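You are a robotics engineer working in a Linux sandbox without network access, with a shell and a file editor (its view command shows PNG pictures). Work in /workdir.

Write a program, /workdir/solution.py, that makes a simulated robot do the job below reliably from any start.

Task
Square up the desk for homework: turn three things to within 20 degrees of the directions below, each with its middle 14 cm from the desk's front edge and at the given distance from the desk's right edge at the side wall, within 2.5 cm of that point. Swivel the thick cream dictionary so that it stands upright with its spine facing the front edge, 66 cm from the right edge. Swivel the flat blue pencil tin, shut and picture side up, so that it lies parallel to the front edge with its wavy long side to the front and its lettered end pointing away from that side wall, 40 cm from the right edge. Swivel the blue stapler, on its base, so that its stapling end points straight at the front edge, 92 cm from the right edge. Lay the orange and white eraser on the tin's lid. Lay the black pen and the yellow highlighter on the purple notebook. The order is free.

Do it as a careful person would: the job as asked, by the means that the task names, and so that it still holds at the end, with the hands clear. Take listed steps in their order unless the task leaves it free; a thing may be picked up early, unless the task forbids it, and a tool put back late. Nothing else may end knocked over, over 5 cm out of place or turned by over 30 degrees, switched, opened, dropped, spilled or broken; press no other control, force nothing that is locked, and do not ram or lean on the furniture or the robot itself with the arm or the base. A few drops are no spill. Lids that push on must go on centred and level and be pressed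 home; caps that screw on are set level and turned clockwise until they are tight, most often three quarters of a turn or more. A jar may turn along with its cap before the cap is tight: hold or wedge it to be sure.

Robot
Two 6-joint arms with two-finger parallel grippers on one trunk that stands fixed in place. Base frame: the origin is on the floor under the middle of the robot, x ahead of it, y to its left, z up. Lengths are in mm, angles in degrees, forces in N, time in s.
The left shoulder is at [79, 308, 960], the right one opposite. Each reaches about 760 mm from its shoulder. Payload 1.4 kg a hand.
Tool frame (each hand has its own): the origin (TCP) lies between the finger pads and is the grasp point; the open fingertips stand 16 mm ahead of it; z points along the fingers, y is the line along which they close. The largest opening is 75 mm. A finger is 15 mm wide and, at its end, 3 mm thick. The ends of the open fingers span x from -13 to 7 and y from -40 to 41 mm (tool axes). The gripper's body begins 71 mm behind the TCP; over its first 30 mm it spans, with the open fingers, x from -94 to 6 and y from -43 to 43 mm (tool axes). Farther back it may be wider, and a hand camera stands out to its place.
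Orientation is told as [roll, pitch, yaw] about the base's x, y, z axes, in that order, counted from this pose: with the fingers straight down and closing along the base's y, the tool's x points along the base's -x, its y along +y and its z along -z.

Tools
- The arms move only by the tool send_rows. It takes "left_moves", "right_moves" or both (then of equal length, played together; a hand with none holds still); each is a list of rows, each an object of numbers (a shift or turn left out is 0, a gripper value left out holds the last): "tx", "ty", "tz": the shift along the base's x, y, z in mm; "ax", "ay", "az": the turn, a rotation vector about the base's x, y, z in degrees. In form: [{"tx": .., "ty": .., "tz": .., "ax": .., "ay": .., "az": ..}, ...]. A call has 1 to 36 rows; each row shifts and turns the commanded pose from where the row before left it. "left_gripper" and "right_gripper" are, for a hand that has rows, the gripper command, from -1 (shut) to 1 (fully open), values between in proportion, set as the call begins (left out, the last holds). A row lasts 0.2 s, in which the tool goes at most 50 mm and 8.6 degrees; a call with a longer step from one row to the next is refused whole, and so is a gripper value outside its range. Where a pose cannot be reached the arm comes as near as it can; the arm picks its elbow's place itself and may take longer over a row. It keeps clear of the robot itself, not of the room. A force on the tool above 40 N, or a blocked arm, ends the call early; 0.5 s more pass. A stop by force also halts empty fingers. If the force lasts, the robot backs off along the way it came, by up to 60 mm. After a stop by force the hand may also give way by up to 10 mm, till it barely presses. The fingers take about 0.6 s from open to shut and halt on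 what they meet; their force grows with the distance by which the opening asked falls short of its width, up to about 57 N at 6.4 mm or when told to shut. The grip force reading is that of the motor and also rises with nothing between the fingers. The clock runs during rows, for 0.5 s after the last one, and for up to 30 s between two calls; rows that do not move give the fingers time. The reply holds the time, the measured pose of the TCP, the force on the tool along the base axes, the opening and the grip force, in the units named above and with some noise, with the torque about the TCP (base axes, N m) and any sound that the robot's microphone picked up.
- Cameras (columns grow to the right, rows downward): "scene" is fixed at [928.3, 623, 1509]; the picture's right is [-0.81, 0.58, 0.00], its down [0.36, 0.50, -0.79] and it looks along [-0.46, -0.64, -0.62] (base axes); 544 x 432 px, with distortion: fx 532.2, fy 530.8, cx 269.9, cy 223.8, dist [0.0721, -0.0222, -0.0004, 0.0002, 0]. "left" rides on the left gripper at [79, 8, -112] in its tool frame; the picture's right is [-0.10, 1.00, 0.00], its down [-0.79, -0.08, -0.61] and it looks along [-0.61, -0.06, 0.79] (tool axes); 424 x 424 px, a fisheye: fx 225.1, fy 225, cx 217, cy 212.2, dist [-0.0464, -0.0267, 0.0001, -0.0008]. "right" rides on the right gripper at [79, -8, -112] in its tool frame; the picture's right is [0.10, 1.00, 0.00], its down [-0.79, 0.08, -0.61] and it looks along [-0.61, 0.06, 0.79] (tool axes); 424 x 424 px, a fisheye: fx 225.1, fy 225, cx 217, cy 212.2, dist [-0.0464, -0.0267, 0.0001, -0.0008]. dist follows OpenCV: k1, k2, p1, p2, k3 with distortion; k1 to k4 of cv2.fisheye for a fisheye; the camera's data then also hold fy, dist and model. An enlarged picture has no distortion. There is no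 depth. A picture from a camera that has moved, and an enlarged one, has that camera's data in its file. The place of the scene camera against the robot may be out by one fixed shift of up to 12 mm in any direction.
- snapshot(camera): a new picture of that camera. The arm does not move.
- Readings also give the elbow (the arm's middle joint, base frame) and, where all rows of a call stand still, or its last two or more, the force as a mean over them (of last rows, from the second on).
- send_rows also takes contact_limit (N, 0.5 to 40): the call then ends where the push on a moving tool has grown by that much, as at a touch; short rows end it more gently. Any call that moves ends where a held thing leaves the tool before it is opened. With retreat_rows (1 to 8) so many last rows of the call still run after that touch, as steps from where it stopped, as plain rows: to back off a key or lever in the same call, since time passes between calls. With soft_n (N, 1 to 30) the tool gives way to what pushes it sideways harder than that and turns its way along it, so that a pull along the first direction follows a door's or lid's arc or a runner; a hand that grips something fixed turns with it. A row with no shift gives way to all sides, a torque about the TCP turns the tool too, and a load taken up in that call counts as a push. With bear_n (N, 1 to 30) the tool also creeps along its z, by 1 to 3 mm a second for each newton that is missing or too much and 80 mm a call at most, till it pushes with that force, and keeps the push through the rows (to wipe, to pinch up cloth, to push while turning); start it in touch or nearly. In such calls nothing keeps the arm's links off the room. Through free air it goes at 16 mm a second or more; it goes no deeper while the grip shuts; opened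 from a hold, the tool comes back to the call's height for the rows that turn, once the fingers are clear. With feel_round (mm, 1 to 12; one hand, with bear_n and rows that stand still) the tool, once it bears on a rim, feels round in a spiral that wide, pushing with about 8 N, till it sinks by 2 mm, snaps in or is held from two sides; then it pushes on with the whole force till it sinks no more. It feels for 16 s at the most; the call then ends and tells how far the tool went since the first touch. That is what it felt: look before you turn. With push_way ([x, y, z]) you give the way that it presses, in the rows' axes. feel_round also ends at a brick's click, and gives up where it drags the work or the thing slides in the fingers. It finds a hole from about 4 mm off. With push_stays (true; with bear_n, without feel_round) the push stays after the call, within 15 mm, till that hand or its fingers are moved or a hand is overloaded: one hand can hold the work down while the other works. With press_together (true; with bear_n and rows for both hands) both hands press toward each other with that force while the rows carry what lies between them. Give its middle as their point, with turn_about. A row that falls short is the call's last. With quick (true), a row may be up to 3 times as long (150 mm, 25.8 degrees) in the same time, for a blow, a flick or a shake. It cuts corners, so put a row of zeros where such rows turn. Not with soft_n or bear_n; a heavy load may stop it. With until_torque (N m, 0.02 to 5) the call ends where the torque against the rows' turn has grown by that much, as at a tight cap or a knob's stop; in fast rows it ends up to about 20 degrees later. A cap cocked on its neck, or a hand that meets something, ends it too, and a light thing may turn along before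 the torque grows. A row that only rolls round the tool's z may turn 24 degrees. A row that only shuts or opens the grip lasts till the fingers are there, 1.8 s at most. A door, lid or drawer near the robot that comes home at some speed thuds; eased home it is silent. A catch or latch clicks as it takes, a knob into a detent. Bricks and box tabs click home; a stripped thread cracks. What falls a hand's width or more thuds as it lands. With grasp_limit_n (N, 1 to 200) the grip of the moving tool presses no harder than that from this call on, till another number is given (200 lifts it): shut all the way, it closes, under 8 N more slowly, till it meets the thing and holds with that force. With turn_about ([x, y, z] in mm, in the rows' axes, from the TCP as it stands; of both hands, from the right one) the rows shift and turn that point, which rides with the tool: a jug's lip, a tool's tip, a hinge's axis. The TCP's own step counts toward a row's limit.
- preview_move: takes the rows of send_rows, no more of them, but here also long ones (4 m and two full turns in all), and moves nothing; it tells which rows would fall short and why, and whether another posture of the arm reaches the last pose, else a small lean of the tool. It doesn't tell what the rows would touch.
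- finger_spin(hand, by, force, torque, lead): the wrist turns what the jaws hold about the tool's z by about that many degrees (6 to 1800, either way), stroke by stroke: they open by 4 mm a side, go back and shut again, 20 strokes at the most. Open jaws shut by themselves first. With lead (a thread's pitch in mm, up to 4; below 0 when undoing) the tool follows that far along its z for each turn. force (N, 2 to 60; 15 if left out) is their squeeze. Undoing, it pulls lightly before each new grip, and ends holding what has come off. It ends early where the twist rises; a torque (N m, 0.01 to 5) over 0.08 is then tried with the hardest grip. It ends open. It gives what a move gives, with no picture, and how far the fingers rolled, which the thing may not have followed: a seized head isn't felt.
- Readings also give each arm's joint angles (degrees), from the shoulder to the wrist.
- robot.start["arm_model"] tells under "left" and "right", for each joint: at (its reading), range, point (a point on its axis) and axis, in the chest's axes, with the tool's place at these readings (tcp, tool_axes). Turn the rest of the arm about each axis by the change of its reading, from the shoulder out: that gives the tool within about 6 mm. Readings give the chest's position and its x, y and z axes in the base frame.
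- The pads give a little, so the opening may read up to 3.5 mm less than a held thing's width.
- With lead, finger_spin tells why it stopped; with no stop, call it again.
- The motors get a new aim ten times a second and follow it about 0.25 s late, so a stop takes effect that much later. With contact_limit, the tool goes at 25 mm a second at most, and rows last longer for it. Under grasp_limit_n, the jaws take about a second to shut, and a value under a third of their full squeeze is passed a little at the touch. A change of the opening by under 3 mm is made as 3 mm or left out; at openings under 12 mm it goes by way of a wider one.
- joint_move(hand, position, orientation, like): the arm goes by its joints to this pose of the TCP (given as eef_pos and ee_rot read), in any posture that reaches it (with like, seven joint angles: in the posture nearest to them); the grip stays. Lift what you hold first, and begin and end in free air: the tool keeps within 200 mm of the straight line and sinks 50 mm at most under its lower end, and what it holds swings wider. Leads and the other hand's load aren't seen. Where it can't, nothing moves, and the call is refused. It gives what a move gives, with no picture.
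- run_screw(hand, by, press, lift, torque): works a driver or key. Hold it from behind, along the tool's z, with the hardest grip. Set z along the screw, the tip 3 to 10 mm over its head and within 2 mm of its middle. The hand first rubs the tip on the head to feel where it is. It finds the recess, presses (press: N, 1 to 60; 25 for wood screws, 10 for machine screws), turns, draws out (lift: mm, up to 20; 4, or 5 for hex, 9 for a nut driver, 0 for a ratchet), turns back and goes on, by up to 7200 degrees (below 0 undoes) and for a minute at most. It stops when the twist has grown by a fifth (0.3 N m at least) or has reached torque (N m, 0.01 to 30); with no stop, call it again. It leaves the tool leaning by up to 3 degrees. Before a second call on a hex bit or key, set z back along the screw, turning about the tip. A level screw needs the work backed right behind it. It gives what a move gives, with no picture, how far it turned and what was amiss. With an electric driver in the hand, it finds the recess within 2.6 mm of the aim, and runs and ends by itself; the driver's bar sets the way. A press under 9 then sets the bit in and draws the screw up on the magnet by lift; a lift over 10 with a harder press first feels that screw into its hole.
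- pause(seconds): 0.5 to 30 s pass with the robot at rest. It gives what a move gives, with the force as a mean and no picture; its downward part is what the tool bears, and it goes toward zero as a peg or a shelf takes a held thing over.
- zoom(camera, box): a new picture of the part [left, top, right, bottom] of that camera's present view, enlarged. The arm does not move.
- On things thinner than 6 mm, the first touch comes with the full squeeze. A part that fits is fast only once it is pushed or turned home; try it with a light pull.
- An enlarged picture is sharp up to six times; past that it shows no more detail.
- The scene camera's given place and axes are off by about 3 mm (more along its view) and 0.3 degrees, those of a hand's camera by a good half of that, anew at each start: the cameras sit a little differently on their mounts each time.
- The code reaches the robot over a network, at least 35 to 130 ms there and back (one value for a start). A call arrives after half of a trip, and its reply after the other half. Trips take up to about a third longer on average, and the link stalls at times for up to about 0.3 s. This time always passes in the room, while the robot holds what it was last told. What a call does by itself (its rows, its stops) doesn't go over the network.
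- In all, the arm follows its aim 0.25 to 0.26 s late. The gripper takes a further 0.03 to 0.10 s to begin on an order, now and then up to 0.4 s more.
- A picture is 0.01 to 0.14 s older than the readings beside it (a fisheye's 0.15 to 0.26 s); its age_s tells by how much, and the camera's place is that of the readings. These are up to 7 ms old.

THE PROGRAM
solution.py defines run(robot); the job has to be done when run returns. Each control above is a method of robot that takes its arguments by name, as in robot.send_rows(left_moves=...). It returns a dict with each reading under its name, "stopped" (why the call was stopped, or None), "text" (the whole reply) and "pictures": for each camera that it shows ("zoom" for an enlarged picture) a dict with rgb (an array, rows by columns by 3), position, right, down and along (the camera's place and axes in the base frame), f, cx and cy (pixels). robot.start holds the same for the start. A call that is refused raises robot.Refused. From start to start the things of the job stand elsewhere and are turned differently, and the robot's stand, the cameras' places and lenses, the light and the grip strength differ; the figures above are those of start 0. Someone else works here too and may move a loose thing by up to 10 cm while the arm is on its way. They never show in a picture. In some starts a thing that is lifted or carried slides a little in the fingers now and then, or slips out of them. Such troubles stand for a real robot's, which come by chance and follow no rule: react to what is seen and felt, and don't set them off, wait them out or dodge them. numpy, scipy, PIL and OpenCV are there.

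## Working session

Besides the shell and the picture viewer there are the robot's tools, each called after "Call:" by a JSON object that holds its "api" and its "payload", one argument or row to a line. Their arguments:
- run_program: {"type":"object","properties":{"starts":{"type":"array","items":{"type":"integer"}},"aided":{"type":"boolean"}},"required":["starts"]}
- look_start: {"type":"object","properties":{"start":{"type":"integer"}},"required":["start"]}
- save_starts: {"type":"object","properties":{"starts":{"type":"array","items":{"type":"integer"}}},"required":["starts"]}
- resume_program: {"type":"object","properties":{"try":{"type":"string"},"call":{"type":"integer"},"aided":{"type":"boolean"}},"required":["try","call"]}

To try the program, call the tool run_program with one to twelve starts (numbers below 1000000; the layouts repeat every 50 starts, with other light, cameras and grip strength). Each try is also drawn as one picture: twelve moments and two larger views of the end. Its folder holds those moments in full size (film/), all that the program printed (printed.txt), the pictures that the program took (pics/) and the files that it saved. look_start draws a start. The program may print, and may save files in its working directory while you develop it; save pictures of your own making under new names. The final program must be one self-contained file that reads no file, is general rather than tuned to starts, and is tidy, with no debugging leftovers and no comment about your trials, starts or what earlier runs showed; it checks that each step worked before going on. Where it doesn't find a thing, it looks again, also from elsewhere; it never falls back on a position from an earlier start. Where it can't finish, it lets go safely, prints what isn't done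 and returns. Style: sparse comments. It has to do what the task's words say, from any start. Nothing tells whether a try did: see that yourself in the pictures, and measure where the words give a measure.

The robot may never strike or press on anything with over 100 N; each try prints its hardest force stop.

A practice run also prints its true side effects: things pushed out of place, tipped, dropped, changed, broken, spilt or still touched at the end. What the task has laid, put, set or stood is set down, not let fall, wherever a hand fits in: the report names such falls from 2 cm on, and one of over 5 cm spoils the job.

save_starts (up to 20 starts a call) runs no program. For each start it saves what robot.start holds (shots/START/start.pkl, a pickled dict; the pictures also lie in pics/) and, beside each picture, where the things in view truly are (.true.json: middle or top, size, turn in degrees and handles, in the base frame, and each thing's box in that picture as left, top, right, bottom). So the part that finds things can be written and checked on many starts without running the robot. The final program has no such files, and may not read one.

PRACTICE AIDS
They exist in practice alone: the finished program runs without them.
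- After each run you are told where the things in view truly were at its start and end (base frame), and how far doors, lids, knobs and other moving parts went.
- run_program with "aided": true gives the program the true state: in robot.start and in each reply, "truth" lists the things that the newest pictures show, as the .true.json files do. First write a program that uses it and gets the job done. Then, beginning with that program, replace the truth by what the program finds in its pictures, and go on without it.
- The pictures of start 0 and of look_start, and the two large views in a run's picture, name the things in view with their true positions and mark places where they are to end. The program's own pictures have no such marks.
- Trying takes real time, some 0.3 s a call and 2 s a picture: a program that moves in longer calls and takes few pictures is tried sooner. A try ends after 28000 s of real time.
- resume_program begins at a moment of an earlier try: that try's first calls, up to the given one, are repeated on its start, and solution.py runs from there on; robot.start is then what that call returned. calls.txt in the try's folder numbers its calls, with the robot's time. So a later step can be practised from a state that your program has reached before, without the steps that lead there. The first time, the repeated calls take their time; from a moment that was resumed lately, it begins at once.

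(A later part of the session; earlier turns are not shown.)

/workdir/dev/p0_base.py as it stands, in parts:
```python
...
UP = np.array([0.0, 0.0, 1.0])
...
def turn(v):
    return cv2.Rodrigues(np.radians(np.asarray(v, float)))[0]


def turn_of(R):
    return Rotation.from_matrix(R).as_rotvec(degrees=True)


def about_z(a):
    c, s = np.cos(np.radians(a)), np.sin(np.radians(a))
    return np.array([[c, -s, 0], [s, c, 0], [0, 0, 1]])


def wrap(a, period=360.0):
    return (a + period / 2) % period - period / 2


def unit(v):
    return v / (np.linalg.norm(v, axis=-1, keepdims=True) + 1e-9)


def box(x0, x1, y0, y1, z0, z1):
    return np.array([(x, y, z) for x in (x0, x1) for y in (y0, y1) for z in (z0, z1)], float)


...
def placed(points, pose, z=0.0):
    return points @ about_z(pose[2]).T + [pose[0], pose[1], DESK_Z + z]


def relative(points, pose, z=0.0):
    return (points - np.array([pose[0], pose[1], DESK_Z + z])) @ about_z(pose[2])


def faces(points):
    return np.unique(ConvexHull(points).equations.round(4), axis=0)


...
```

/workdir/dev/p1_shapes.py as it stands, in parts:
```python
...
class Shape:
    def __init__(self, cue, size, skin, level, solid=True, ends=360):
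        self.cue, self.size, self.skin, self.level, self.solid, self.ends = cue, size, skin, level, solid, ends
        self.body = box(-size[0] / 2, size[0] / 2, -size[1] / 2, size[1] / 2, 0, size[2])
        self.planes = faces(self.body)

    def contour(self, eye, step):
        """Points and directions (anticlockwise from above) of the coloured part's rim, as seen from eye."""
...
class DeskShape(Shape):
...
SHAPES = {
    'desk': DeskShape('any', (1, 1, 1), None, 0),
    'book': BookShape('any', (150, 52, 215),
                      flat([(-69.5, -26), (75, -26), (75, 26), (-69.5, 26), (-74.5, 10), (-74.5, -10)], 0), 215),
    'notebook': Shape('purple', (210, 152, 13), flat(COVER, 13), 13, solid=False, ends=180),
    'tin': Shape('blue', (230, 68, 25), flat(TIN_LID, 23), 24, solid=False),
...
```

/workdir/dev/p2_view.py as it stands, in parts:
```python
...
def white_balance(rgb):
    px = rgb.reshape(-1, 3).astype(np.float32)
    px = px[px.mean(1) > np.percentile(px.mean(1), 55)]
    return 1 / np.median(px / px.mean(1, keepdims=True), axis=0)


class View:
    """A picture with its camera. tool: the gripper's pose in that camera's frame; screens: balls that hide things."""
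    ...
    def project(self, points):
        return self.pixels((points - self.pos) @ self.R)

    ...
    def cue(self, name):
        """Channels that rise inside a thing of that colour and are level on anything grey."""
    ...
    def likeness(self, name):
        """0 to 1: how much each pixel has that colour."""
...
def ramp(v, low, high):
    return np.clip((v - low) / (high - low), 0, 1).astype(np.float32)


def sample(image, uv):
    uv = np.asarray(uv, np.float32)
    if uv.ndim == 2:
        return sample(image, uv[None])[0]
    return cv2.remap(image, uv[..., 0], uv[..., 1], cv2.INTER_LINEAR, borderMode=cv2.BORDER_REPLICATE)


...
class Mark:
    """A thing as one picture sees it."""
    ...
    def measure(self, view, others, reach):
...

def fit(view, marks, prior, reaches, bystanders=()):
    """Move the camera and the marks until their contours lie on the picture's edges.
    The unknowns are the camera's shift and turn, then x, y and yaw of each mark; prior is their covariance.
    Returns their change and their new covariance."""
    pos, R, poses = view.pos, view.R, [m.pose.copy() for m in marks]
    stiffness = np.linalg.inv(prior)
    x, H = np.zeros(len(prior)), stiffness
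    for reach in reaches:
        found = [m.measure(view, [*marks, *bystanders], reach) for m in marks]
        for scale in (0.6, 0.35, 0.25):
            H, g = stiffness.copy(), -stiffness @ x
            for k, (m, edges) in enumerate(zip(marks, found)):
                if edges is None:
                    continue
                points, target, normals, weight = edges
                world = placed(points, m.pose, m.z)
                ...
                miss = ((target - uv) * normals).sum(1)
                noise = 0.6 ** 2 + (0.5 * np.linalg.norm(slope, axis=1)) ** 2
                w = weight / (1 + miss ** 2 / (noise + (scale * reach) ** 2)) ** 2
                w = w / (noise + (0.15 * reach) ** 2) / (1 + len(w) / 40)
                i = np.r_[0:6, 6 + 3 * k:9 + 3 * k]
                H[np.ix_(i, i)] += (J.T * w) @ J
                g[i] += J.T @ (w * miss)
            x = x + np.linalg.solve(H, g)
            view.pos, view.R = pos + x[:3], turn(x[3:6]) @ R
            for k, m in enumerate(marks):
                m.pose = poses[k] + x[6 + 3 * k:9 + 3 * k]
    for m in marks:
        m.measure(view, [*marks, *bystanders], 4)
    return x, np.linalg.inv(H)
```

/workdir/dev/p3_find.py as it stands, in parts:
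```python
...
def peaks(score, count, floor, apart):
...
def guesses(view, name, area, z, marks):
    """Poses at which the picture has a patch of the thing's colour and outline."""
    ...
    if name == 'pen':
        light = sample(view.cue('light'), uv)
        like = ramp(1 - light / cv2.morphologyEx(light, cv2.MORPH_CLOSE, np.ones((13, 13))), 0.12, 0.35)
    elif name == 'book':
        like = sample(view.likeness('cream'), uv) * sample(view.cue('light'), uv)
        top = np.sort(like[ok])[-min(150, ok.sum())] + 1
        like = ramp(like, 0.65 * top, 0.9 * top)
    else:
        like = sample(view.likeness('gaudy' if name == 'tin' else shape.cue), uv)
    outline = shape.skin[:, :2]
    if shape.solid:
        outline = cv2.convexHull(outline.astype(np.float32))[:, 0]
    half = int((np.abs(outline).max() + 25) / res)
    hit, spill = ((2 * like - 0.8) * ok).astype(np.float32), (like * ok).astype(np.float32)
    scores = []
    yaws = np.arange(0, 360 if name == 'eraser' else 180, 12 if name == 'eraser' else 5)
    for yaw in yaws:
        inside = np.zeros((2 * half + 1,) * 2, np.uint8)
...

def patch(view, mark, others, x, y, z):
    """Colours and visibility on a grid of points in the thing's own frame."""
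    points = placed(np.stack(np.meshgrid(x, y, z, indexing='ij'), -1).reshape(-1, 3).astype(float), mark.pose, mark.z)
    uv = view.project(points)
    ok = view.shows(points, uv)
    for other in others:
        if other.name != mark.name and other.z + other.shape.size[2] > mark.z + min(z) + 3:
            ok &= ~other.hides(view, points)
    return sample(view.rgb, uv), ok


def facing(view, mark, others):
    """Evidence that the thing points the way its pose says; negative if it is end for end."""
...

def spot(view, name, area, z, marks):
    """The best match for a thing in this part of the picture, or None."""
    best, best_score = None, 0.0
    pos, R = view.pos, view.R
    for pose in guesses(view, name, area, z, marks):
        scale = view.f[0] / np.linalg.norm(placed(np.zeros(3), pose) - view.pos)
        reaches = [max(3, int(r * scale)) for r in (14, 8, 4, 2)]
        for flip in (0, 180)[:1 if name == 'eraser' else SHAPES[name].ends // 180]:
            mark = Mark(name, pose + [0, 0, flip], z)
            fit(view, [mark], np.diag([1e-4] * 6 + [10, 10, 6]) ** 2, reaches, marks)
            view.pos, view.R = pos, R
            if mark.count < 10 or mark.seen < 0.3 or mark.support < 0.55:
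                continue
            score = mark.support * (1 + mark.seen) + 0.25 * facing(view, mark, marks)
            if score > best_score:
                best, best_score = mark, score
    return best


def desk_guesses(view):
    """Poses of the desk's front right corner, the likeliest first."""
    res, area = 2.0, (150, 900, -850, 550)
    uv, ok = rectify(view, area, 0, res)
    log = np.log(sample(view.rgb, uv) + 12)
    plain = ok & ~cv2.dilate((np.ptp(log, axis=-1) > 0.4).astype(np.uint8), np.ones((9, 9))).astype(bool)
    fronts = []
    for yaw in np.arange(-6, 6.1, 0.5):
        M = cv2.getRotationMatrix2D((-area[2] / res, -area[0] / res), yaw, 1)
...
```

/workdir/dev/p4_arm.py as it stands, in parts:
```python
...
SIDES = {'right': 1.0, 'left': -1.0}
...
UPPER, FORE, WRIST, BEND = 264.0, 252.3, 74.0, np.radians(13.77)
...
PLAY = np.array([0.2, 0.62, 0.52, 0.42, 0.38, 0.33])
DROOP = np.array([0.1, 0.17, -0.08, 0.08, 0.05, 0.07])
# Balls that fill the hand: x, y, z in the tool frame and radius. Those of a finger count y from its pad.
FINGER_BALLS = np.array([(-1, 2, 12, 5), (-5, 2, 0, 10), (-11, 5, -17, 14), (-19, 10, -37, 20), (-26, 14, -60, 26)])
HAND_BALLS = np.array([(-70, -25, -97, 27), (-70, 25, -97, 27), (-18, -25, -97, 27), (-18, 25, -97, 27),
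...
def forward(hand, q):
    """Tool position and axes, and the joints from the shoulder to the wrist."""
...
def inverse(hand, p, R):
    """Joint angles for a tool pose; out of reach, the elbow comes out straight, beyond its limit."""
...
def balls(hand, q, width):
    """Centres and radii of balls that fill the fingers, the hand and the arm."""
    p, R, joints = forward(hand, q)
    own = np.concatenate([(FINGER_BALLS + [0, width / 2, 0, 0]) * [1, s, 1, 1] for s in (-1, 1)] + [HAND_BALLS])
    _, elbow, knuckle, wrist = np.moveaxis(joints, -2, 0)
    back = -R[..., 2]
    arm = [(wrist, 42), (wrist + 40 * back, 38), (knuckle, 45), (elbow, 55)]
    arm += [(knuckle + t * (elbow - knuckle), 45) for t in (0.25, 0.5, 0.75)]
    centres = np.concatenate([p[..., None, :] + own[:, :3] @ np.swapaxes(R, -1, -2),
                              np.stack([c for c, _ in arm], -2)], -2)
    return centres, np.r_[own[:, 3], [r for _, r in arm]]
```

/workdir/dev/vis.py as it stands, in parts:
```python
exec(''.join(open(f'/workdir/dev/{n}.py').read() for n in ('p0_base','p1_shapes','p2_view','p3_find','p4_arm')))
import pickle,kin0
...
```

```bash
cd /workdir/dev && python - <<'E'
s=open('p0_base.py').read()
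s=s.replace('''    return np.array([[c, -s, 0], [s, c, 0], [0, 0, 1]])
''','''    o = np.zeros_like(c)
    return np.stack([c, -s, o, s, c, o, o, o, o + 1], -1).reshape(*o.shape, 3, 3)
''')
open('p0_base.py','w').write(s)

s=open('p4_arm.py').read()
s=s.replace('''    back = -R[..., 2]
    arm = [(wrist, 42), (wrist + 40 * back, 38), (knuckle, 45), (elbow, 55)]
''','''    across = unit(np.cross(UP, elbow - knuckle))
    motor = wrist + 55 * np.cross(across, wrist - knuckle) / WRIST
    arm = [(wrist, 42), (motor, 38), (knuckle, 45), (elbow, 55)]
''')
s+='''

class Stopped(Exception):
    pass


class Arm:
    """One arm. q are its joint readings; p and R are where the belief says that the tool truly is."""

    def __init__(self, robot, hand, belief):
        self.robot, self.hand, self.belief = robot, hand, belief
        self.read(robot.start)
        self.home, self.aim, self.sag, self.load = self.q, forward(hand, self.q)[:2], -DROOP, 0.0

    def read(self, reply):
        self.q = np.delete(np.array(reply[self.hand + '_joint angles'], float), 2)
        self.width = reply[self.hand + '_gripper_width']

    def errors(self, e=None):
        """Joint offsets, shift and turn between the readings and the truth."""
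        e = self.belief[self.hand] if e is None else e
        drift = forward(self.hand, self.home + e[:6])[0] - forward(self.hand, self.home)[0]
        return e[:6], e[6:9] + e[9:12] - drift, turn(e[12:])

    def pose(self, q=None, e=None):
        offsets, shift, twist = self.errors(e)
        p, R, _ = forward(self.hand, (self.q if q is None else q) + offsets)
        return p + shift, twist @ R

    def solve(self, p, R):
        offsets, shift, twist = self.errors()
        return inverse(self.hand, p - shift, twist.T @ R) - offsets

    def balls(self, q=None, width=None):
        offsets, shift, _ = self.errors()
        centres, radii = balls(self.hand, (self.q if q is None else q) + offsets, width or self.width)
        return centres + shift, radii

    def send(self, rows, width=None, **options):
        if width is not None:
            options[self.hand + '_gripper'] = float(np.clip(width / 37.5 - 1, -1, 1))
        for k in range(0, len(rows), 36):
            moves = [dict(zip(('tx', 'ty', 'tz', 'ax', 'ay', 'az'), map(float, row))) for row in rows[k:k + 36]]
            reply = self.robot.send_rows(**{self.hand + '_moves': moves}, **options)
            self.read(reply)
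            if reply['stopped']:
                self.aim = forward(self.hand, self.q)[:2]
                raise Stopped(reply['stopped'])

    def grip(self, width, force=200):
        self.send(np.zeros((4 if width else 7, 6)), width, grasp_limit_n=force)

    def follow(self, path, width=None, free=True):
        """Go through the joint angles, aiming ahead by the joints' play and by what the load bends them."""
        way = np.clip(np.diff(np.r_[[self.q], path], axis=0) / 0.04, -1, 1)
        rise = forward(self.hand, path[:, None] + np.degrees(1e-3) * np.eye(6))[0] - forward(self.hand, path)[0][:, None]
        aims = path + PLAY * way + self.sag + np.degrees(self.load * rise[..., 2] / STIFFNESS)
        rows = []
        for p, R in zip(*forward(self.hand, aims)[:2]):
            step = np.r_[p - self.aim[0], turn_of(R @ self.aim[1].T)]
            n = 1 + int(max(np.linalg.norm(step[:3]) / 45, np.linalg.norm(step[3:]) / 8))
            rows += [step / n] * n
            self.aim = p, R
        self.send(rows + [np.zeros(6)], width)
        if free:
            self.sag = self.sag + 0.6 * np.abs(way[-1]) * np.clip(path[-1] - self.q, -1, 1)

    def settle(self, p, R, within=1.2):
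        for _ in range(3):
            now, axes = self.pose()
            if np.linalg.norm(now - p) < within and np.linalg.norm(turn_of(axes @ R.T)) < within:
                break
            self.follow(self.solve(p, R)[None])

    def line(self, p, R, pace=15.0, free=True):
        now, axes = self.pose()
        spin = turn_of(R @ axes.T)
        n = 1 + int(max(np.linalg.norm(p - now), 4 * np.linalg.norm(spin)) / pace)
        t = np.arange(1, n + 1)[:, None] / n
        self.follow(self.solve(now + t * (p - now), np.array([turn(v) for v in t * spin]) @ axes), free=free)
'''
s=s.replace("DROOP = np.array([0.1, 0.17, -0.08, 0.08, 0.05, 0.07])\n","DROOP = np.array([0.1, 0.17, -0.08, 0.08, 0.05, 0.07])\nSTIFFNESS = np.array([80, 80, 80, 20, 10, 10], float)\n")
open('p4_arm.py','w').write(s)

s=open('p2_view.py').read()
s=s.replace('''def fit(view, marks, prior, reaches, bystanders=()):''','''def fit(view, marks, prior, reaches, bystanders=(), start=None):''')
s=s.replace('''    x, H = np.zeros(len(prior)), stiffness
    for reach in reaches:''','''
    def apply(x):
        view.pos, view.R = pos + x[:3], turn(x[3:6]) @ R
        for k, m in enumerate(marks):
            m.pose = poses[k] + x[6 + 3 * k:9 + 3 * k]

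    x, H = np.zeros(len(prior)) if start is None else start, stiffness
    apply(x)
    for reach in reaches:''')
s=s.replace('''            view.pos, view.R = pos + x[:3], turn(x[3:6]) @ R
            for k, m in enumerate(marks):
                m.pose = poses[k] + x[6 + 3 * k:9 + 3 * k]
    for m in marks:''','''            apply(x)
    for m in marks:''')
open('p2_view.py','w').write(s)

s=open('p3_find.py').read()
a=s.index("    else:\n        like = sample(view.likeness('gaudy'"); b=s.index("def patch")
s=s[:a]+'''    elif shape.cue == 'blue':
        blue = sample(view.cue('blue'), uv) / sample(view.cue('light'), uv)
        like = ramp(cv2.morphologyEx(blue, cv2.MORPH_TOPHAT, np.ones((25, 25))), 0.08, 0.22)
    else:
        like = sample(view.likeness(shape.cue), uv)
    outline = shape.skin[:, :2] - shape.middle[:2]
    if shape.solid:
        outline = cv2.convexHull(outline.astype(np.float32))[:, 0]
    half = int((np.abs(outline).max() + 25) / res)
    hit, spill = ((2 * like - 0.8) * ok).astype(np.float32), (like * ok).astype(np.float32)
    scores, yaws = [], np.arange(0, 180, 12 if name == 'eraser' else 5)
    for yaw in yaws:
        inside = np.zeros((2 * half + 1,) * 2, np.uint8)
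        corners = (outline @ about_z(yaw)[:2, :2].T / res + half)[:, ::-1]
        cv2.fillPoly(inside, [np.round(corners * 16).astype(np.int32)], 1, shift=4)
        ring = cv2.dilate(inside, np.ones((9, 9))) - cv2.dilate(inside, np.ones((3, 3)))
        scores.append(cv2.filter2D(hit, -1, inside / inside.sum(), borderType=cv2.BORDER_CONSTANT)
                      - cv2.filter2D(spill, -1, ring / ring.sum(), borderType=cv2.BORDER_CONSTANT))
    scores = np.array(scores)
    best = scores.max(0)
    return [np.array([area[0] + i * res, area[2] + j * res, yaws[scores[:, i, j].argmax()]])
            for i, j in peaks(best, 4, max(0.12, 0.4 * best.max()), int(20 / res))]


'''+s[b:]
a=s.index("def spot"); b=s.index("def desk_guesses")
s=s[:a]+'''def spot(view, name, area, z, marks, hint=(0.0, 0.0)):
    """The best match for a thing in this part of the picture, and how sure its direction is.
    hint is a yaw that is thought likely, and how sure that is."""
    shape, pos, R, found = SHAPES[name], view.pos, view.R, []
    for pose in guesses(view, name, area, z, marks):
        scale = view.f[0] / np.linalg.norm(placed(np.zeros(3), pose) - view.pos)
        reaches = [max(3, int(r * scale)) for r in (14, 10, 5, 2)]
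        for yaw in pose[2] + np.arange(0, shape.ends, 180):
            mark = Mark(name, [*pose[:2], yaw] - about_z(yaw) @ shape.middle, z)
            fit(view, [mark], np.diag([1e-4] * 6 + [12, 12, 8]) ** 2, reaches, marks)
            view.pos, view.R = pos, R
            if mark.count >= 12 and mark.seen > 0.35 and mark.support > 0.5:
                liking = 0.25 * facing(view, mark, marks) + hint[1] / 2 * np.cos(np.radians(mark.pose[2] - hint[0]))
                found.append((mark.support * (1 + mark.seen) + liking * (shape.ends == 360), mark))
    if not found:
        return None, 0.0
    score, best = max(found, key=lambda f: f[0])
    rival = max([s for s, m in found if abs(wrap(m.pose[2] - best.pose[2])) > 90], default=0.0)
    return best if best.support > 0.68 else None, min(score - rival, 0.5)


'''+s[b:]
open('p3_find.py','w').write(s)
s=open('p1_shapes.py').read()
s=s.replace('''        self.planes = faces(self.body)
''','''        self.planes = faces(self.body)
        self.middle = (skin.min(0) + skin.max(0)) / 2 * [1, 1, 0]
''').replace("DeskShape('any', (1, 1, 1), None, 0)","DeskShape('any', (1, 1, 1), np.zeros((1, 3)), 0)")
open('p1_shapes.py','w').write(s)
E
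cat > p5_world.py <<'E'


# ---------------------------------------------------------------- what is known

THINGS = ('book', 'notebook', 'tin', 'stapler', 'highlighter', 'eraser', 'pen')
SWIVEL = {'tin': (140, 400, -90), 'book': (140, 660, 0), 'stapler': (140, 920, 0)}
LAY = {'highlighter': 'notebook', 'pen': 'notebook', 'eraser': 'tin'}
STRIP = (340, 1250)
WOBBLE = np.array([1.5, 1.5, 1.5, 0.35, 0.35, 0.35])


class Belief:
    """A Kalman filter over the scene camera's error, each arm's errors and the poses of the desk and the things."""

    def __init__(self):
        arm = [1, 1, 1, 3.5, 3.5, 3.5, 7, 7, 7, *WOBBLE]
        blocks = {'scene': [7, 7, 7, 0.3, 0.3, 0.3], 'left': arm, 'right': arm, **{name: [1, 1, 1] for name in SHAPES}}
        ends = np.cumsum([len(b) for b in blocks.values()])
        self.index = {name: np.arange(end - len(b), end) for (name, b), end in zip(blocks.items(), ends)}
        self.x, self.P = np.zeros(ends[-1]), np.diag(np.concatenate(list(blocks.values())) ** 2.0)
        self.level, self.sure, self.held = {}, {}, None

    def __getitem__(self, name):
        return self.x[self.index[name]]

    def put(self, name, pose, z, spread=(12, 12, 8)):
        i = self.index[name]
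        self.P[i], self.P[:, i] = 0, 0
        self.x[i], self.P[i, i], self.level[name] = pose, np.square(spread), z

    def loosen(self, name, spread):
        i = self.index[name]
        self.P[i, i] += np.square(spread)

    def wobble(self, hand, keep):
        i = self.index[hand][-6:]
        self.x[i] *= keep
        self.P[i] *= keep
        self.P[:, i] *= keep
        self.P[i, i] += (1 - keep ** 2) * WOBBLE ** 2

    def update(self, H, change, covariance):
        before = H @ self.P @ H.T
        K = np.linalg.solve(before, H @ self.P).T
        self.x += K @ change
        self.P -= K @ (before - covariance) @ K.T
        self.P = (self.P + self.P.T) / 2

    def marks(self):
        return [Mark(name, self[name], z) for name, z in self.level.items()]

    def on_desk(self, x, y, yaw=0.0):
        desk = self['desk']
        return desk + about_z(desk[2]) @ [x, y, yaw]

    def base_of(self, name, pose=None):
        """The thing that a small thing lies on, if any."""
        pose = self[name] if pose is None else pose
        for base in ('notebook', 'tin'):
            if name in LAY and base in self.level:
                if (np.abs(relative(placed(np.zeros(3), pose), self[base])[:2]) < SHAPES[base].body[-1, :2]).all():
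                    return base
        return None


class Eyes:
    def __init__(self, robot, belief, arms):
        self.robot, self.belief, self.arms = robot, belief, arms
        self.pictures = robot.start['pictures']
        self.gain = {camera: white_balance(self.pictures[camera]['rgb']) for camera in ('scene', *arms)}
        self.last, self.mount = {hand: arm.q for hand, arm in arms.items()}, {}
        self.rng = np.random.default_rng(0)
        for hand, arm in arms.items():
            view, (p, R) = View(self.pictures[hand], self.gain[hand]), arm.pose()
            self.mount[hand] = (p - view.pos) @ view.R, view.R.T @ R

    def open(self, camera, picture):
        """The picture's view from where the belief has its camera, and how that place depends on the belief."""
        arm = self.arms.get(camera)
        view = View(picture, self.gain[camera], self.mount.get(camera), arm.width if arm else 0)
        pos, R = view.pos, view.R

        def place(e):
            if not arm:
                return pos + e[:3], turn(e[3:]) @ R
            p, axes = arm.pose(e=e)
            axes = axes @ view.tool[1].T
            return p - axes @ view.tool[0], axes

        if arm:
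            self.belief.wobble(camera, 0.9 * np.exp(-np.linalg.norm(arm.q - self.last[camera]) / 40))
            self.last[camera] = arm.q
        others = [np.column_stack(a.balls()) + [0, 0, 0, 12] for a in self.arms.values() if a is not arm]
        view.screens = np.concatenate(others)
        e = self.belief[camera]
        view.camera, view.guess = camera, place(e)
        view.pos, view.R = view.guess
        view.slope = np.array([np.r_[p - view.pos, turn_of(axes @ view.R.T)] * 100
                               for p, axes in map(place, e + 0.01 * np.eye(len(e)))]).T
        return view

    def align(self, view, start=None, skip=()):
        """Fit the view to the things that it should show; from many starts while its camera's place is vague."""
        belief = self.belief
        everything = belief.marks()
        view.pos, view.R = view.guess
        for m in everything:
            m.measure(view, everything, 4)
        names = [m.name for m in everything if m.count >= 6 and m.name not in (belief.held, *skip)]
        rest = [m for m in everything if m.name not in names]
        H = np.zeros((6 + 3 * len(names), len(belief.x)))
        H[:6, belief.index[view.camera]] = view.slope
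        for k, name in enumerate(names):
            H[6 + 3 * k + np.arange(3), belief.index[name]] = 1
        prior = H @ belief.P @ H.T
        vague = start is None and np.trace(prior[3:6, 3:6]) > 3
        starts = [np.zeros(6) if start is None else start]
        if vague:
            starts += list(self.rng.multivariate_normal(starts[0], prior[:6, :6], 24))
        results = []
        for x in starts:
            view.pos, view.R = view.guess
            marks = [Mark(name, belief[name], belief.level[name]) for name in names]
            x = np.r_[x, np.zeros(3 * len(names))] if start is not None else prior[:, :6] @ np.linalg.solve(prior[:6, :6], x)
            x, covariance = fit(view, marks, prior, (20, 14, 8, 5) if vague else (10, 6, 4), rest, x)
            score = sum(np.sqrt(m.count) * m.support ** 2 for m in marks) - 0.1 * x @ np.linalg.solve(prior, x)
            results.append((score, marks, (H, x, covariance), (view.pos, view.R)))
        _, marks, outcome, (view.pos, view.R) = max(results, key=lambda r: r[0])
        return marks, outcome

    def study(self, view, fresh=()):
        """Learn from a view. Things that are unknown, not where they were or named as fresh are searched for."""
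        belief = self.belief
        for name in belief.level:
            belief.loosen(name, (0.4, 0.4, 0.05 if name == 'desk' else 0.2))
        for name in fresh:
            belief.loosen(name, (5, 5, 3))
        marks, outcome = self.align(view)
        missed = [m.name for m in marks if m.support < 0.45]
        if missed:
            _, outcome = self.align(view, skip=missed)
        for m in marks:
            if m.name in missed and m.name != 'desk' and m.count >= 20 and m.seen > 0.45:
                del belief.level[m.name]
        found = [name for name in THINGS if name != belief.held and (name in fresh or name not in belief.level)
                 and self.search(view, name)]
        if found:
            marks, outcome = self.align(view, outcome[1][:6], set(missed) - set(found))
        belief.update(*outcome)
        return [m.name for m in marks if m.support > 0.6]

    def search(self, view, name):
        belief = self.belief
        x, y, yaw = belief[name]
        if name in belief.sure:
            hint = yaw, belief.sure[name]
        else:
            hint = SWIVEL.get(name, [0] * 3)[2], 0.04
        if name in belief.level:
            area = x - 220, x + 220, y - 220, y + 220
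        else:
            front, right, _ = belief['desk']
            area = front - 30, front + STRIP[0] + 30, right - 10, right + STRIP[1]
        others = [m for m in belief.marks() if m.name != name]
        z = belief.level.get(name, 0)
        for _ in range(2):
            mark, sure = spot(view, name, area, z, [m for m in others if m.name != LAY.get(name)], hint)
            if mark is None:
                return False
            base = belief.base_of(name, mark.pose)
            z = SHAPES[base].size[2] if base else 0
            if z == mark.z:
                break
        belief.put(name, mark.pose, mark.z)
        belief.sure[name] = sure
        return True

    def look(self, hand, fresh=()):
        return self.study(self.open(hand, self.robot.snapshot(camera=hand)['pictures'][hand]), fresh)

    def zoom(self, points):
        """An enlarged scene picture that holds the given points."""
        whole = self.open('scene', self.pictures['scene'])
        uv = whole.project(points).clip(0, whole.size)
        half = np.clip(np.max(np.ptp(uv, axis=0) / whole.size) / 2, 0.09, 0.5) * whole.size
        middle = np.clip((uv.min(0) + uv.max(0)) / 2, half, whole.size - half)
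        frame = np.r_[np.ceil(middle - half), np.floor(middle + half)]
        return self.open('scene', self.robot.zoom(camera='scene', box=frame.tolist())['pictures']['zoom'])

    def scan(self):
        for y in range(0, STRIP[1] - 200, 270):
            self.study(self.zoom(placed(box(-20, STRIP[0], y - 30, y + 380, 0, 60), self.belief['desk'])))

    def survey(self):
        belief = self.belief
        whole = self.open('scene', self.pictures['scene'])
        corner = desk_guesses(whole)[0]
        close = self.zoom(placed(box(-50, 330, -110, 300, 0, 0), corner))
        belief.put('desk', desk_guesses(close)[0], 0, (8, 8, 1))
        self.study(whole)
        self.scan()
        for hand in ('right', 'left'):
            self.study(self.open(hand, self.pictures[hand]))
E
cat > devtail.py <<'E'


# ---- development only
import pickle, time
class Spy:
    def __init__(s, robot):
        s.r, s.start, s.Refused, s.log, s.truth = robot, robot.start, robot.Refused, [('start', {}, robot.start)], {}
    def __getattr__(s, name):
        def call(**kw):
            r = getattr(s.r, name)(**kw); s.log.append((name, kw, r)); return r
        return call
_run = run
def run(robot):
    spy = Spy(robot); t = time.process_time()
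    try: _run(spy)
    finally:
        print('calls', len(spy.log), 'pics', sum(n in ('zoom', 'snapshot') for n, _, _ in spy.log), 'cpu', round(time.process_time() - t))
        pickle.dump(spy.log, open('log.pkl', 'wb'))
E
cat > collect2.py <<'E'
def run(robot):
    belief=Belief(); arms={h:Arm(robot,h,belief) for h in SIDES}; eyes=Eyes(robot,belief,arms)
    eyes.survey()
E
cat p0_base.py p1_shapes.py p2_view.py p3_find.py p4_arm.py p5_world.py collect2.py devtail.py > ../solution.py
sed -i "s/'p4_arm')/'p4_arm','p5_world')/" vis.py; python t5.py 2>&1 | tail -3
```

```text
    M.append(m); e=m.pose-TM[n].pose; e[2]=wrap(e[2],m.shape.ends)
                   ^^^^^^
AttributeError: 'tuple' object has no attribute 'pose'
```

Call:
{"api": "run_program", "payload": {
  "starts": [3,101,116,6,13,56,19,107,10,17]
}}

```text
start 3: the program ran to its end; ended at 5 s after 5 calls; force stops 0; side effects: none; picture: runs/007_start3/film.png
truly, at the start (base frame, mm): book middle [663.0, 60.0, 887.0], turned -45.0 degrees; desk front strip top [555.0, 140.0, 780.0], turned -90.0 degrees; stapler middle [543.0, 396.0, 796.0], turned -50.0 degrees; highlighter middle [455.0, -219.0, 788.0], turned -100.0 degrees; notebook middle [605.0, -442.0, 786.0], turned 1.0 degrees; blue pencil tin middle [579.0, -132.0, 791.0], turned -40.0 degrees; eraser middle [496.0, 13.0, 786.0], turned 5.0 degrees; pen middle [466.0, -382.0, 785.0], turned -114.0 degrees; highlighter cap middle [446.0, -267.0, 788.0], turned -101.0 degrees; stapler arm middle [544.0, 395.0, 821.0], turned to -0.0 degrees (shut 0.0, open 9.0); pencil tin lid middle [580.0, -130.0, 804.0], turned to -0.0 degrees (shut 0.0, open 130.0)
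truly, at the end (base frame, mm): book middle [663.0, 60.0, 887.0], turned -45.0 degrees; desk front strip top [555.0, 140.0, 780.0], turned -90.0 degrees; stapler middle [543.0, 396.0, 796.0], turned -50.0 degrees; highlighter middle [455.0, -219.0, 788.0], turned -100.0 degrees; notebook middle [605.0, -442.0, 786.0], turned 1.0 degrees; blue pencil tin middle [579.0, -132.0, 791.0], turned -40.0 degrees; eraser middle [496.0, 13.0, 786.0], turned 5.0 degrees; pen middle [466.0, -382.0, 785.0], turned -114.0 degrees; highlighter cap middle [446.0, -267.0, 788.0], turned -101.0 degrees; stapler arm middle [544.0, 395.0, 821.0], turned to -0.0 degrees (shut 0.0, open 9.0); pencil tin lid middle [580.0, -130.0, 804.0], turned to -0.0 degrees (shut 0.0, open 130.0)
truly, parts that move: stapler arm turns from 0 (shut) to 9 (open) degrees: -0 at the start, -0 to -0 on the way, -0 at the end; pencil tin lid turns from 0 (shut) to 130 (open) degrees: -0 at the start, -0 to -0 on the way, -0 at the end
calls 6 pics 5 cpu 9

start 101: the program ran to its end; ended at 5 s after 5 calls; force stops 0; side effects: none; picture: runs/007_start101/film.png
truly, at the start (base frame, mm): book middle [484.0, 85.0, 887.0], turned -45.0 degrees; desk front strip top [455.0, 90.0, 780.0], turned -90.0 degrees; stapler middle [468.0, 382.0, 796.0], turned -50.0 degrees; highlighter middle [355.0, -269.0, 788.0], turned -100.0 degrees; notebook middle [534.0, -486.0, 786.0], turned 84.0 degrees; blue pencil tin middle [479.0, -182.0, 791.0], turned -40.0 degrees; eraser middle [343.0, -32.0, 786.0], turned -66.0 degrees; pen middle [350.0, -422.0, 785.0], turned -103.0 degrees; stapler arm middle [469.0, 381.0, 821.0], turned to -0.0 degrees (shut 0.0, open 9.0); highlighter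 cap middle [346.0, -317.0, 788.0], turned -101.0 degrees; pencil tin lid middle [480.0, -180.0, 804.0], turned to -0.0 degrees (shut 0.0, open 130.0)
truly, at the end (base frame, mm): book middle [484.0, 85.0, 887.0], turned -45.0 degrees; desk front strip top [455.0, 90.0, 780.0], turned -90.0 degrees; stapler middle [468.0, 382.0, 796.0], turned -50.0 degrees; highlighter middle [355.0, -269.0, 788.0], turned -100.0 degrees; notebook middle [534.0, -486.0, 786.0], turned 84.0 degrees; blue pencil tin middle [479.0, -182.0, 791.0], turned -40.0 degrees; eraser middle [343.0, -32.0, 786.0], turned -66.0 degrees; pen middle [350.0, -422.0, 785.0], turned -103.0 degrees; stapler arm middle [469.0, 381.0, 821.0], turned to -0.0 degrees (shut 0.0, open 9.0); highlighter cap middle [346.0, -317.0, 788.0], turned -101.0 degrees; pencil tin lid middle [480.0, -180.0, 804.0], turned to -0.0 degrees (shut 0.0, open 130.0)
truly, parts that move: stapler arm turns from 0 (shut) to 9 (open) degrees: -0 at the start, -0 to -0 on the way, -0 at the end; pencil tin lid turns from 0 (shut) to 130 (open) degrees: -0 at the start, -0 to -0 on the way, -0 at the end
calls 6 pics 5 cpu 10

start 116: the program ran to its end; ended at 5 s after 5 calls; force stops 0; side effects: none; picture: runs/007_start116/film.png
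truly, at the start (base frame, mm): book middle [610.0, 99.0, 887.0], turned -45.0 degrees; desk front strip top [505.0, 140.0, 780.0], turned -90.0 degrees; stapler middle [595.0, 266.0, 796.0], turned -50.0 degrees; highlighter middle [405.0, -219.0, 788.0], turned -100.0 degrees; notebook middle [583.0, -386.0, 786.0], turned 180.0 degrees; blue pencil tin middle [529.0, -132.0, 791.0], turned -40.0 degrees; eraser middle [419.0, 3.0, 786.0], turned -163.0 degrees; pen middle [427.0, -375.0, 785.0], turned 95.0 degrees; highlighter cap middle [396.0, -267.0, 788.0], turned -101.0 degrees; pencil tin lid middle [530.0, -130.0, 804.0], turned to -0.0 degrees (shut 0.0, open 130.0); stapler arm middle [596.0, 265.0, 821.0], turned to -0.0 degrees (shut 0.0, open 9.0)
truly, at the end (base frame, mm): book middle [610.0, 99.0, 887.0], turned -45.0 degrees; desk front strip top [505.0, 140.0, 780.0], turned -90.0 degrees; stapler middle [595.0, 266.0, 796.0], turned -50.0 degrees; highlighter middle [405.0, -219.0, 788.0], turned -100.0 degrees; notebook middle [583.0, -386.0, 786.0], turned 180.0 degrees; blue pencil tin middle [529.0, -132.0, 791.0], turned -40.0 degrees; eraser middle [419.0, 3.0, 786.0], turned -163.0 degrees; pen middle [427.0, -375.0, 785.0], turned 95.0 degrees; highlighter cap middle [396.0, -267.0, 788.0], turned -101.0 degrees; pencil tin lid middle [530.0, -130.0, 804.0], turned to -0.0 degrees (shut 0.0, open 130.0); stapler arm middle [596.0, 265.0, 821.0], turned to -0.0 degrees (shut 0.0, open 9.0)
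truly, parts that move: pencil tin lid turns from 0 (shut) to 130 (open) degrees: -0 at the start, -0 to -0 on the way, -0 at the end; stapler arm turns from 0 (shut) to 9 (open) degrees: -0 at the start, -0 to -0 on the way, -0 at the end
calls 6 pics 5 cpu 9

start 6: the program ran to its end; ended at 5 s after 5 calls; force stops 0; side effects: none; picture: runs/007_start6/film.png
truly, at the start (base frame, mm): book middle [490.0, 136.0, 887.0], turned -45.0 degrees; desk front strip top [505.0, 140.0, 780.0], turned -90.0 degrees; stapler middle [617.0, 443.0, 796.0], turned -50.0 degrees; highlighter middle [405.0, -219.0, 788.0], turned -100.0 degrees; notebook middle [565.0, -395.0, 786.0], turned 71.0 degrees; blue pencil tin middle [547.0, -162.0, 791.0], turned -40.0 degrees; eraser middle [509.0, 8.0, 786.0], turned 1.0 degrees; pen middle [420.0, -400.0, 785.0], turned -90.0 degrees; highlighter cap middle [396.0, -267.0, 788.0], turned -101.0 degrees; pencil tin lid middle [548.0, -160.0, 804.0], turned to -0.0 degrees (shut 0.0, open 130.0); stapler arm middle [618.0, 442.0, 821.0], turned to -0.0 degrees (shut 0.0, open 9.0)
truly, at the end (base frame, mm): book middle [490.0, 136.0, 887.0], turned -45.0 degrees; desk front strip top [505.0, 140.0, 780.0], turned -90.0 degrees; stapler middle [617.0, 443.0, 796.0], turned -50.0 degrees; highlighter middle [405.0, -219.0, 788.0], turned -100.0 degrees; notebook middle [565.0, -395.0, 786.0], turned 71.0 degrees; blue pencil tin middle [547.0, -162.0, 791.0], turned -40.0 degrees; eraser middle [509.0, 8.0, 786.0], turned 1.0 degrees; pen middle [420.0, -400.0, 785.0], turned -90.0 degrees; highlighter cap middle [396.0, -267.0, 788.0], turned -101.0 degrees; pencil tin lid middle [548.0,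 -160.0, 804.0], turned to -0.0 degrees (shut 0.0, open 130.0); stapler arm middle [618.0, 442.0, 821.0], turned to -0.0 degrees (shut 0.0, open 9.0)
truly, parts that move: pencil tin lid turns from 0 (shut) to 130 (open) degrees: -0 at the start, -0 to -0 on the way, -0 at the end; stapler arm turns from 0 (shut) to 9 (open) degrees: -0 at the start, -0 to -0 on the way, -0 at the end
calls 6 pics 5 cpu 8

start 13: the program ran to its end; ended at 5 s after 5 calls; force stops 0; side effects: none; picture: runs/007_start13/film.png
truly, at the start (base frame, mm): book middle [457.0, 253.0, 887.0], turned -45.0 degrees; desk front strip top [505.0, 190.0, 780.0], turned -90.0 degrees; stapler middle [420.0, 450.0, 796.0], turned -50.0 degrees; highlighter middle [405.0, -169.0, 788.0], turned -100.0 degrees; notebook middle [567.0, -350.0, 786.0], turned -3.0 degrees; blue pencil tin middle [529.0, -82.0, 791.0], turned -40.0 degrees; eraser middle [400.0, 51.0, 786.0], turned 172.0 degrees; pen middle [411.0, -346.0, 785.0], turned 74.0 degrees; stapler arm middle [421.0, 449.0, 821.0], turned to -0.0 degrees (shut 0.0, open 9.0); highlighter cap middle [396.0, -216.0, 788.0], turned -101.0 degrees; pencil tin lid middle [530.0, -80.0, 804.0], turned to -0.0 degrees (shut 0.0, open 130.0)
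truly, at the end (base frame, mm): book middle [457.0, 253.0, 887.0], turned -45.0 degrees; desk front strip top [505.0, 190.0, 780.0], turned -90.0 degrees; stapler middle [420.0, 450.0, 796.0], turned -50.0 degrees; highlighter middle [405.0, -169.0, 788.0], turned -100.0 degrees; notebook middle [567.0, -350.0, 786.0], turned -3.0 degrees; blue pencil tin middle [529.0, -82.0, 791.0], turned -40.0 degrees; eraser middle [400.0, 51.0, 786.0], turned 172.0 degrees; pen middle [411.0, -346.0, 785.0], turned 74.0 degrees; stapler arm middle [421.0, 449.0, 821.0], turned to -0.0 degrees (shut 0.0, open 9.0); highlighter cap middle [396.0, -216.0, 788.0], turned -101.0 degrees; pencil tin lid middle [530.0, -80.0, 804.0], turned to -0.0 degrees (shut 0.0, open 130.0)
truly, parts that move: stapler arm turns from 0 (shut) to 9 (open) degrees: -0 at the start, -0 to -0 on the way, -0 at the end; pencil tin lid turns from 0 (shut) to 130 (open) degrees: -0 at the start, -0 to -0 on the way, -0 at the end
calls 6 pics 5 cpu 7

start 56: the program ran to its end; ended at 5 s after 5 calls; force stops 0; side effects: none; picture: runs/007_start56/film.png
truly, at the start (base frame, mm): book middle [490.0, 136.0, 887.0], turned -45.0 degrees; desk front strip top [505.0, 140.0, 780.0], turned -90.0 degrees; stapler middle [617.0, 443.0, 796.0], turned -50.0 degrees; highlighter middle [405.0, -219.0, 788.0], turned -100.0 degrees; notebook middle [565.0, -395.0, 786.0], turned 71.0 degrees; blue pencil tin middle [547.0, -162.0, 791.0], turned -40.0 degrees; eraser middle [509.0, 8.0, 786.0], turned 1.0 degrees; pen middle [420.0, -400.0, 785.0], turned -90.0 degrees; highlighter cap middle [396.0, -267.0, 788.0], turned -101.0 degrees; pencil tin lid middle [548.0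, -160.0, 804.0], turned to -0.0 degrees (shut 0.0, open 130.0); stapler arm middle [618.0, 442.0, 821.0], turned to -0.0 degrees (shut 0.0, open 9.0)
truly, at the end (base frame, mm): book middle [490.0, 136.0, 887.0], turned -45.0 degrees; desk front strip top [505.0, 140.0, 780.0], turned -90.0 degrees; stapler middle [617.0, 443.0, 796.0], turned -50.0 degrees; highlighter middle [405.0, -219.0, 788.0], turned -100.0 degrees; notebook middle [565.0, -395.0, 786.0], turned 71.0 degrees; blue pencil tin middle [547.0, -162.0, 791.0], turned -40.0 degrees; eraser middle [509.0, 8.0, 786.0], turned 1.0 degrees; pen middle [420.0, -400.0, 785.0], turned -90.0 degrees; highlighter cap middle [396.0, -267.0, 788.0], turned -101.0 degrees; pencil tin lid middle [548.0, -160.0, 804.0], turned to -0.0 degrees (shut 0.0, open 130.0); stapler arm middle [618.0, 442.0, 821.0], turned to -0.0 degrees (shut 0.0, open 9.0)
truly, parts that move: pencil tin lid turns from 0 (shut) to 130 (open) degrees: -0 at the start, -0 to -0 on the way, -0 at the end; stapler arm turns from 0 (shut) to 9 (open) degrees: -0 at the start, -0 to -0 on the way, -0 at the end
calls 6 pics 5 cpu 8

start 19: the program ran to its end; ended at 6 s after 5 calls; force stops 0; side effects: none; picture: runs/007_start19/film.png
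truly, at the start (base frame, mm): book middle [620.0, 95.0, 887.0], turned -45.0 degrees; desk front strip top [505.0, 140.0, 780.0], turned -90.0 degrees; stapler middle [626.0, 304.0, 796.0], turned -50.0 degrees; highlighter middle [405.0, -219.0, 788.0], turned -100.0 degrees; notebook middle [566.0, -410.0, 786.0], turned -73.0 degrees; blue pencil tin middle [547.0, -157.0, 791.0], turned -40.0 degrees; eraser middle [415.0, 10.0, 786.0], turned -90.0 degrees; pen middle [420.0, -400.0, 785.0], turned -90.0 degrees; highlighter cap middle [396.0, -267.0, 788.0], turned -101.0 degrees; pencil tin lid middle [548.0, -155.0, 804.0], turned to -0.0 degrees (shut 0.0, open 130.0); stapler arm middle [627.0, 303.0, 821.0], turned to -0.0 degrees (shut 0.0, open 9.0)
truly, at the end (base frame, mm): book middle [620.0, 95.0, 887.0], turned -45.0 degrees; desk front strip top [505.0, 140.0, 780.0], turned -90.0 degrees; stapler middle [626.0, 304.0, 796.0], turned -50.0 degrees; highlighter middle [405.0, -219.0, 788.0], turned -100.0 degrees; notebook middle [566.0, -410.0, 786.0], turned -73.0 degrees; blue pencil tin middle [547.0, -157.0, 791.0], turned -40.0 degrees; eraser middle [415.0, 10.0, 786.0], turned -90.0 degrees; pen middle [420.0, -400.0, 785.0], turned -90.0 degrees; highlighter cap middle [396.0, -267.0, 788.0], turned -101.0 degrees; pencil tin lid middle [548.0, -155.0, 804.0], turned to -0.0 degrees (shut 0.0, open 130.0); stapler arm middle [627.0, 303.0, 821.0], turned to -0.0 degrees (shut 0.0, open 9.0)
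truly, parts that move: pencil tin lid turns from 0 (shut) to 130 (open) degrees: -0 at the start, -0 to -0 on the way, -0 at the end; stapler arm turns from 0 (shut) to 9 (open) degrees: -0 at the start, -0 to -0 on the way, -0 at the end
calls 6 pics 5 cpu 10

start 107: the program ran to its end; ended at 7 s after 5 calls; force stops 0; side effects: none; picture: runs/007_start107/film.png
truly, at the start (base frame, mm): book middle [460.0, 240.0, 887.0], turned -45.0 degrees; desk front strip top [455.0, 190.0, 780.0], turned -90.0 degrees; stapler middle [441.0, 450.0, 796.0], turned -50.0 degrees; highlighter middle [355.0, -169.0, 788.0], turned -100.0 degrees; notebook middle [528.0, -376.0, 786.0], turned -178.0 degrees; blue pencil tin middle [499.0, -27.0, 791.0], turned -40.0 degrees; eraser middle [344.0, 110.0, 786.0], turned 79.0 degrees; pen middle [401.0, -315.0, 785.0], turned -89.0 degrees; highlighter cap middle [346.0, -217.0, 788.0], turned -101.0 degrees; stapler arm middle [442.0, 449.0, 821.0], turned to -0.0 degrees (shut 0.0, open 9.0); pencil tin lid middle [500.0, -25.0, 804.0], turned to -0.0 degrees (shut 0.0, open 130.0)
truly, at the end (base frame, mm): book middle [460.0, 240.0, 887.0], turned -45.0 degrees; desk front strip top [455.0, 190.0, 780.0], turned -90.0 degrees; stapler middle [441.0, 450.0, 796.0], turned -50.0 degrees; highlighter middle [355.0, -169.0, 788.0], turned -100.0 degrees; notebook middle [528.0, -376.0, 786.0], turned -178.0 degrees; blue pencil tin middle [499.0, -27.0, 791.0], turned -40.0 degrees; eraser middle [344.0, 110.0, 786.0], turned 79.0 degrees; pen middle [401.0, -315.0, 785.0], turned -89.0 degrees; highlighter cap middle [346.0, -217.0, 788.0], turned -101.0 degrees; stapler arm middle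 [442.0, 449.0, 821.0], turned to -0.0 degrees (shut 0.0, open 9.0); pencil tin lid middle [500.0, -25.0, 804.0], turned to -0.0 degrees (shut 0.0, open 130.0)
truly, parts that move: stapler arm turns from 0 (shut) to 9 (open) degrees: -0 at the start, -0 to -0 on the way, -0 at the end; pencil tin lid turns from 0 (shut) to 130 (open) degrees: -0 at the start, -0 to -0 on the way, -0 at the end
calls 6 pics 5 cpu 13

start 10: the program ran to its end; ended at 6 s after 5 calls; force stops 0; side effects: none; picture: runs/007_start10/film.png
truly, at the start (base frame, mm): book middle [560.0, 87.0, 887.0], turned -45.0 degrees; desk front strip top [555.0, 190.0, 780.0], turned -90.0 degrees; stapler middle [664.0, 330.0, 796.0], turned -50.0 degrees; highlighter middle [455.0, -169.0, 788.0], turned -100.0 degrees; notebook middle [579.0, -360.0, 786.0], turned 174.0 degrees; blue pencil tin middle [596.0, -102.0, 791.0], turned -40.0 degrees; eraser middle [454.0, 55.0, 786.0], turned 102.0 degrees; pen middle [470.0, -350.0, 785.0], turned -90.0 degrees; highlighter cap middle [446.0, -217.0, 788.0], turned -101.0 degrees; pencil tin lid middle [597.0, -100.0, 804.0], turned to -0.0 degrees (shut 0.0, open 130.0); stapler arm middle [665.0, 329.0, 821.0], turned to -0.0 degrees (shut 0.0, open 9.0)
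truly, at the end (base frame, mm): book middle [560.0, 87.0, 887.0], turned -45.0 degrees; desk front strip top [555.0, 190.0, 780.0], turned -90.0 degrees; stapler middle [664.0, 330.0, 796.0], turned -50.0 degrees; highlighter middle [455.0, -169.0, 788.0], turned -100.0 degrees; notebook middle [579.0, -360.0, 786.0], turned 174.0 degrees; blue pencil tin middle [596.0, -102.0, 791.0], turned -40.0 degrees; eraser middle [454.0, 55.0, 786.0], turned 102.0 degrees; pen middle [470.0, -350.0, 785.0], turned -90.0 degrees; highlighter cap middle [446.0, -217.0, 788.0], turned -101.0 degrees; pencil tin lid middle [597.0, -100.0, 804.0], turned to -0.0 degrees (shut 0.0, open 130.0); stapler arm middle [665.0, 329.0, 821.0], turned to -0.0 degrees (shut 0.0, open 9.0)
truly, parts that move: pencil tin lid turns from 0 (shut) to 130 (open) degrees: -0 at the start, -0 to -0 on the way, -0 at the end; stapler arm turns from 0 (shut) to 9 (open) degrees: -0 at the start, -0 to -0 on the way, -0 at the end
calls 6 pics 5 cpu 10

start 17: the program ran to its end; ended at 5 s after 5 calls; force stops 0; side effects: none; picture: runs/007_start17/film.png
truly, at the start (base frame, mm): book middle [457.0, 198.0, 887.0], turned -45.0 degrees; desk front strip top [455.0, 140.0, 780.0], turned -90.0 degrees; stapler middle [455.0, 458.0, 796.0], turned -50.0 degrees; highlighter middle [355.0, -219.0, 788.0], turned -100.0 degrees; notebook middle [540.0, -390.0, 786.0], turned -90.0 degrees; blue pencil tin middle [479.0, -132.0, 791.0], turned -40.0 degrees; eraser middle [346.0, 36.0, 786.0], turned 46.0 degrees; pen middle [367.0, -453.0, 785.0], turned -56.0 degrees; highlighter cap middle [346.0, -267.0, 788.0], turned -101.0 degrees; stapler arm middle [456.0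, 457.0, 821.0], turned to -0.0 degrees (shut 0.0, open 9.0); pencil tin lid middle [480.0, -130.0, 804.0], turned to -0.0 degrees (shut 0.0, open 130.0)
truly, at the end (base frame, mm): book middle [457.0, 198.0, 887.0], turned -45.0 degrees; desk front strip top [455.0, 140.0, 780.0], turned -90.0 degrees; stapler middle [455.0, 458.0, 796.0], turned -50.0 degrees; highlighter middle [355.0, -219.0, 788.0], turned -100.0 degrees; notebook middle [540.0, -390.0, 786.0], turned -90.0 degrees; blue pencil tin middle [479.0, -132.0, 791.0], turned -40.0 degrees; eraser middle [346.0, 36.0, 786.0], turned 46.0 degrees; pen middle [367.0, -453.0, 785.0], turned -56.0 degrees; highlighter cap middle [346.0, -267.0, 788.0], turned -101.0 degrees; stapler arm middle [456.0, 457.0, 821.0], turned to -0.0 degrees (shut 0.0, open 9.0); pencil tin lid middle [480.0, -130.0, 804.0], turned to -0.0 degrees (shut 0.0, open 130.0)
truly, parts that move: stapler arm turns from 0 (shut) to 9 (open) degrees: -0 at the start, -0 to -0 on the way, -0 at the end; pencil tin lid turns from 0 (shut) to 130 (open) degrees: -0 at the start, -0 to -0 on the way, -0 at the end
calls 6 pics 5 cpu 7
```

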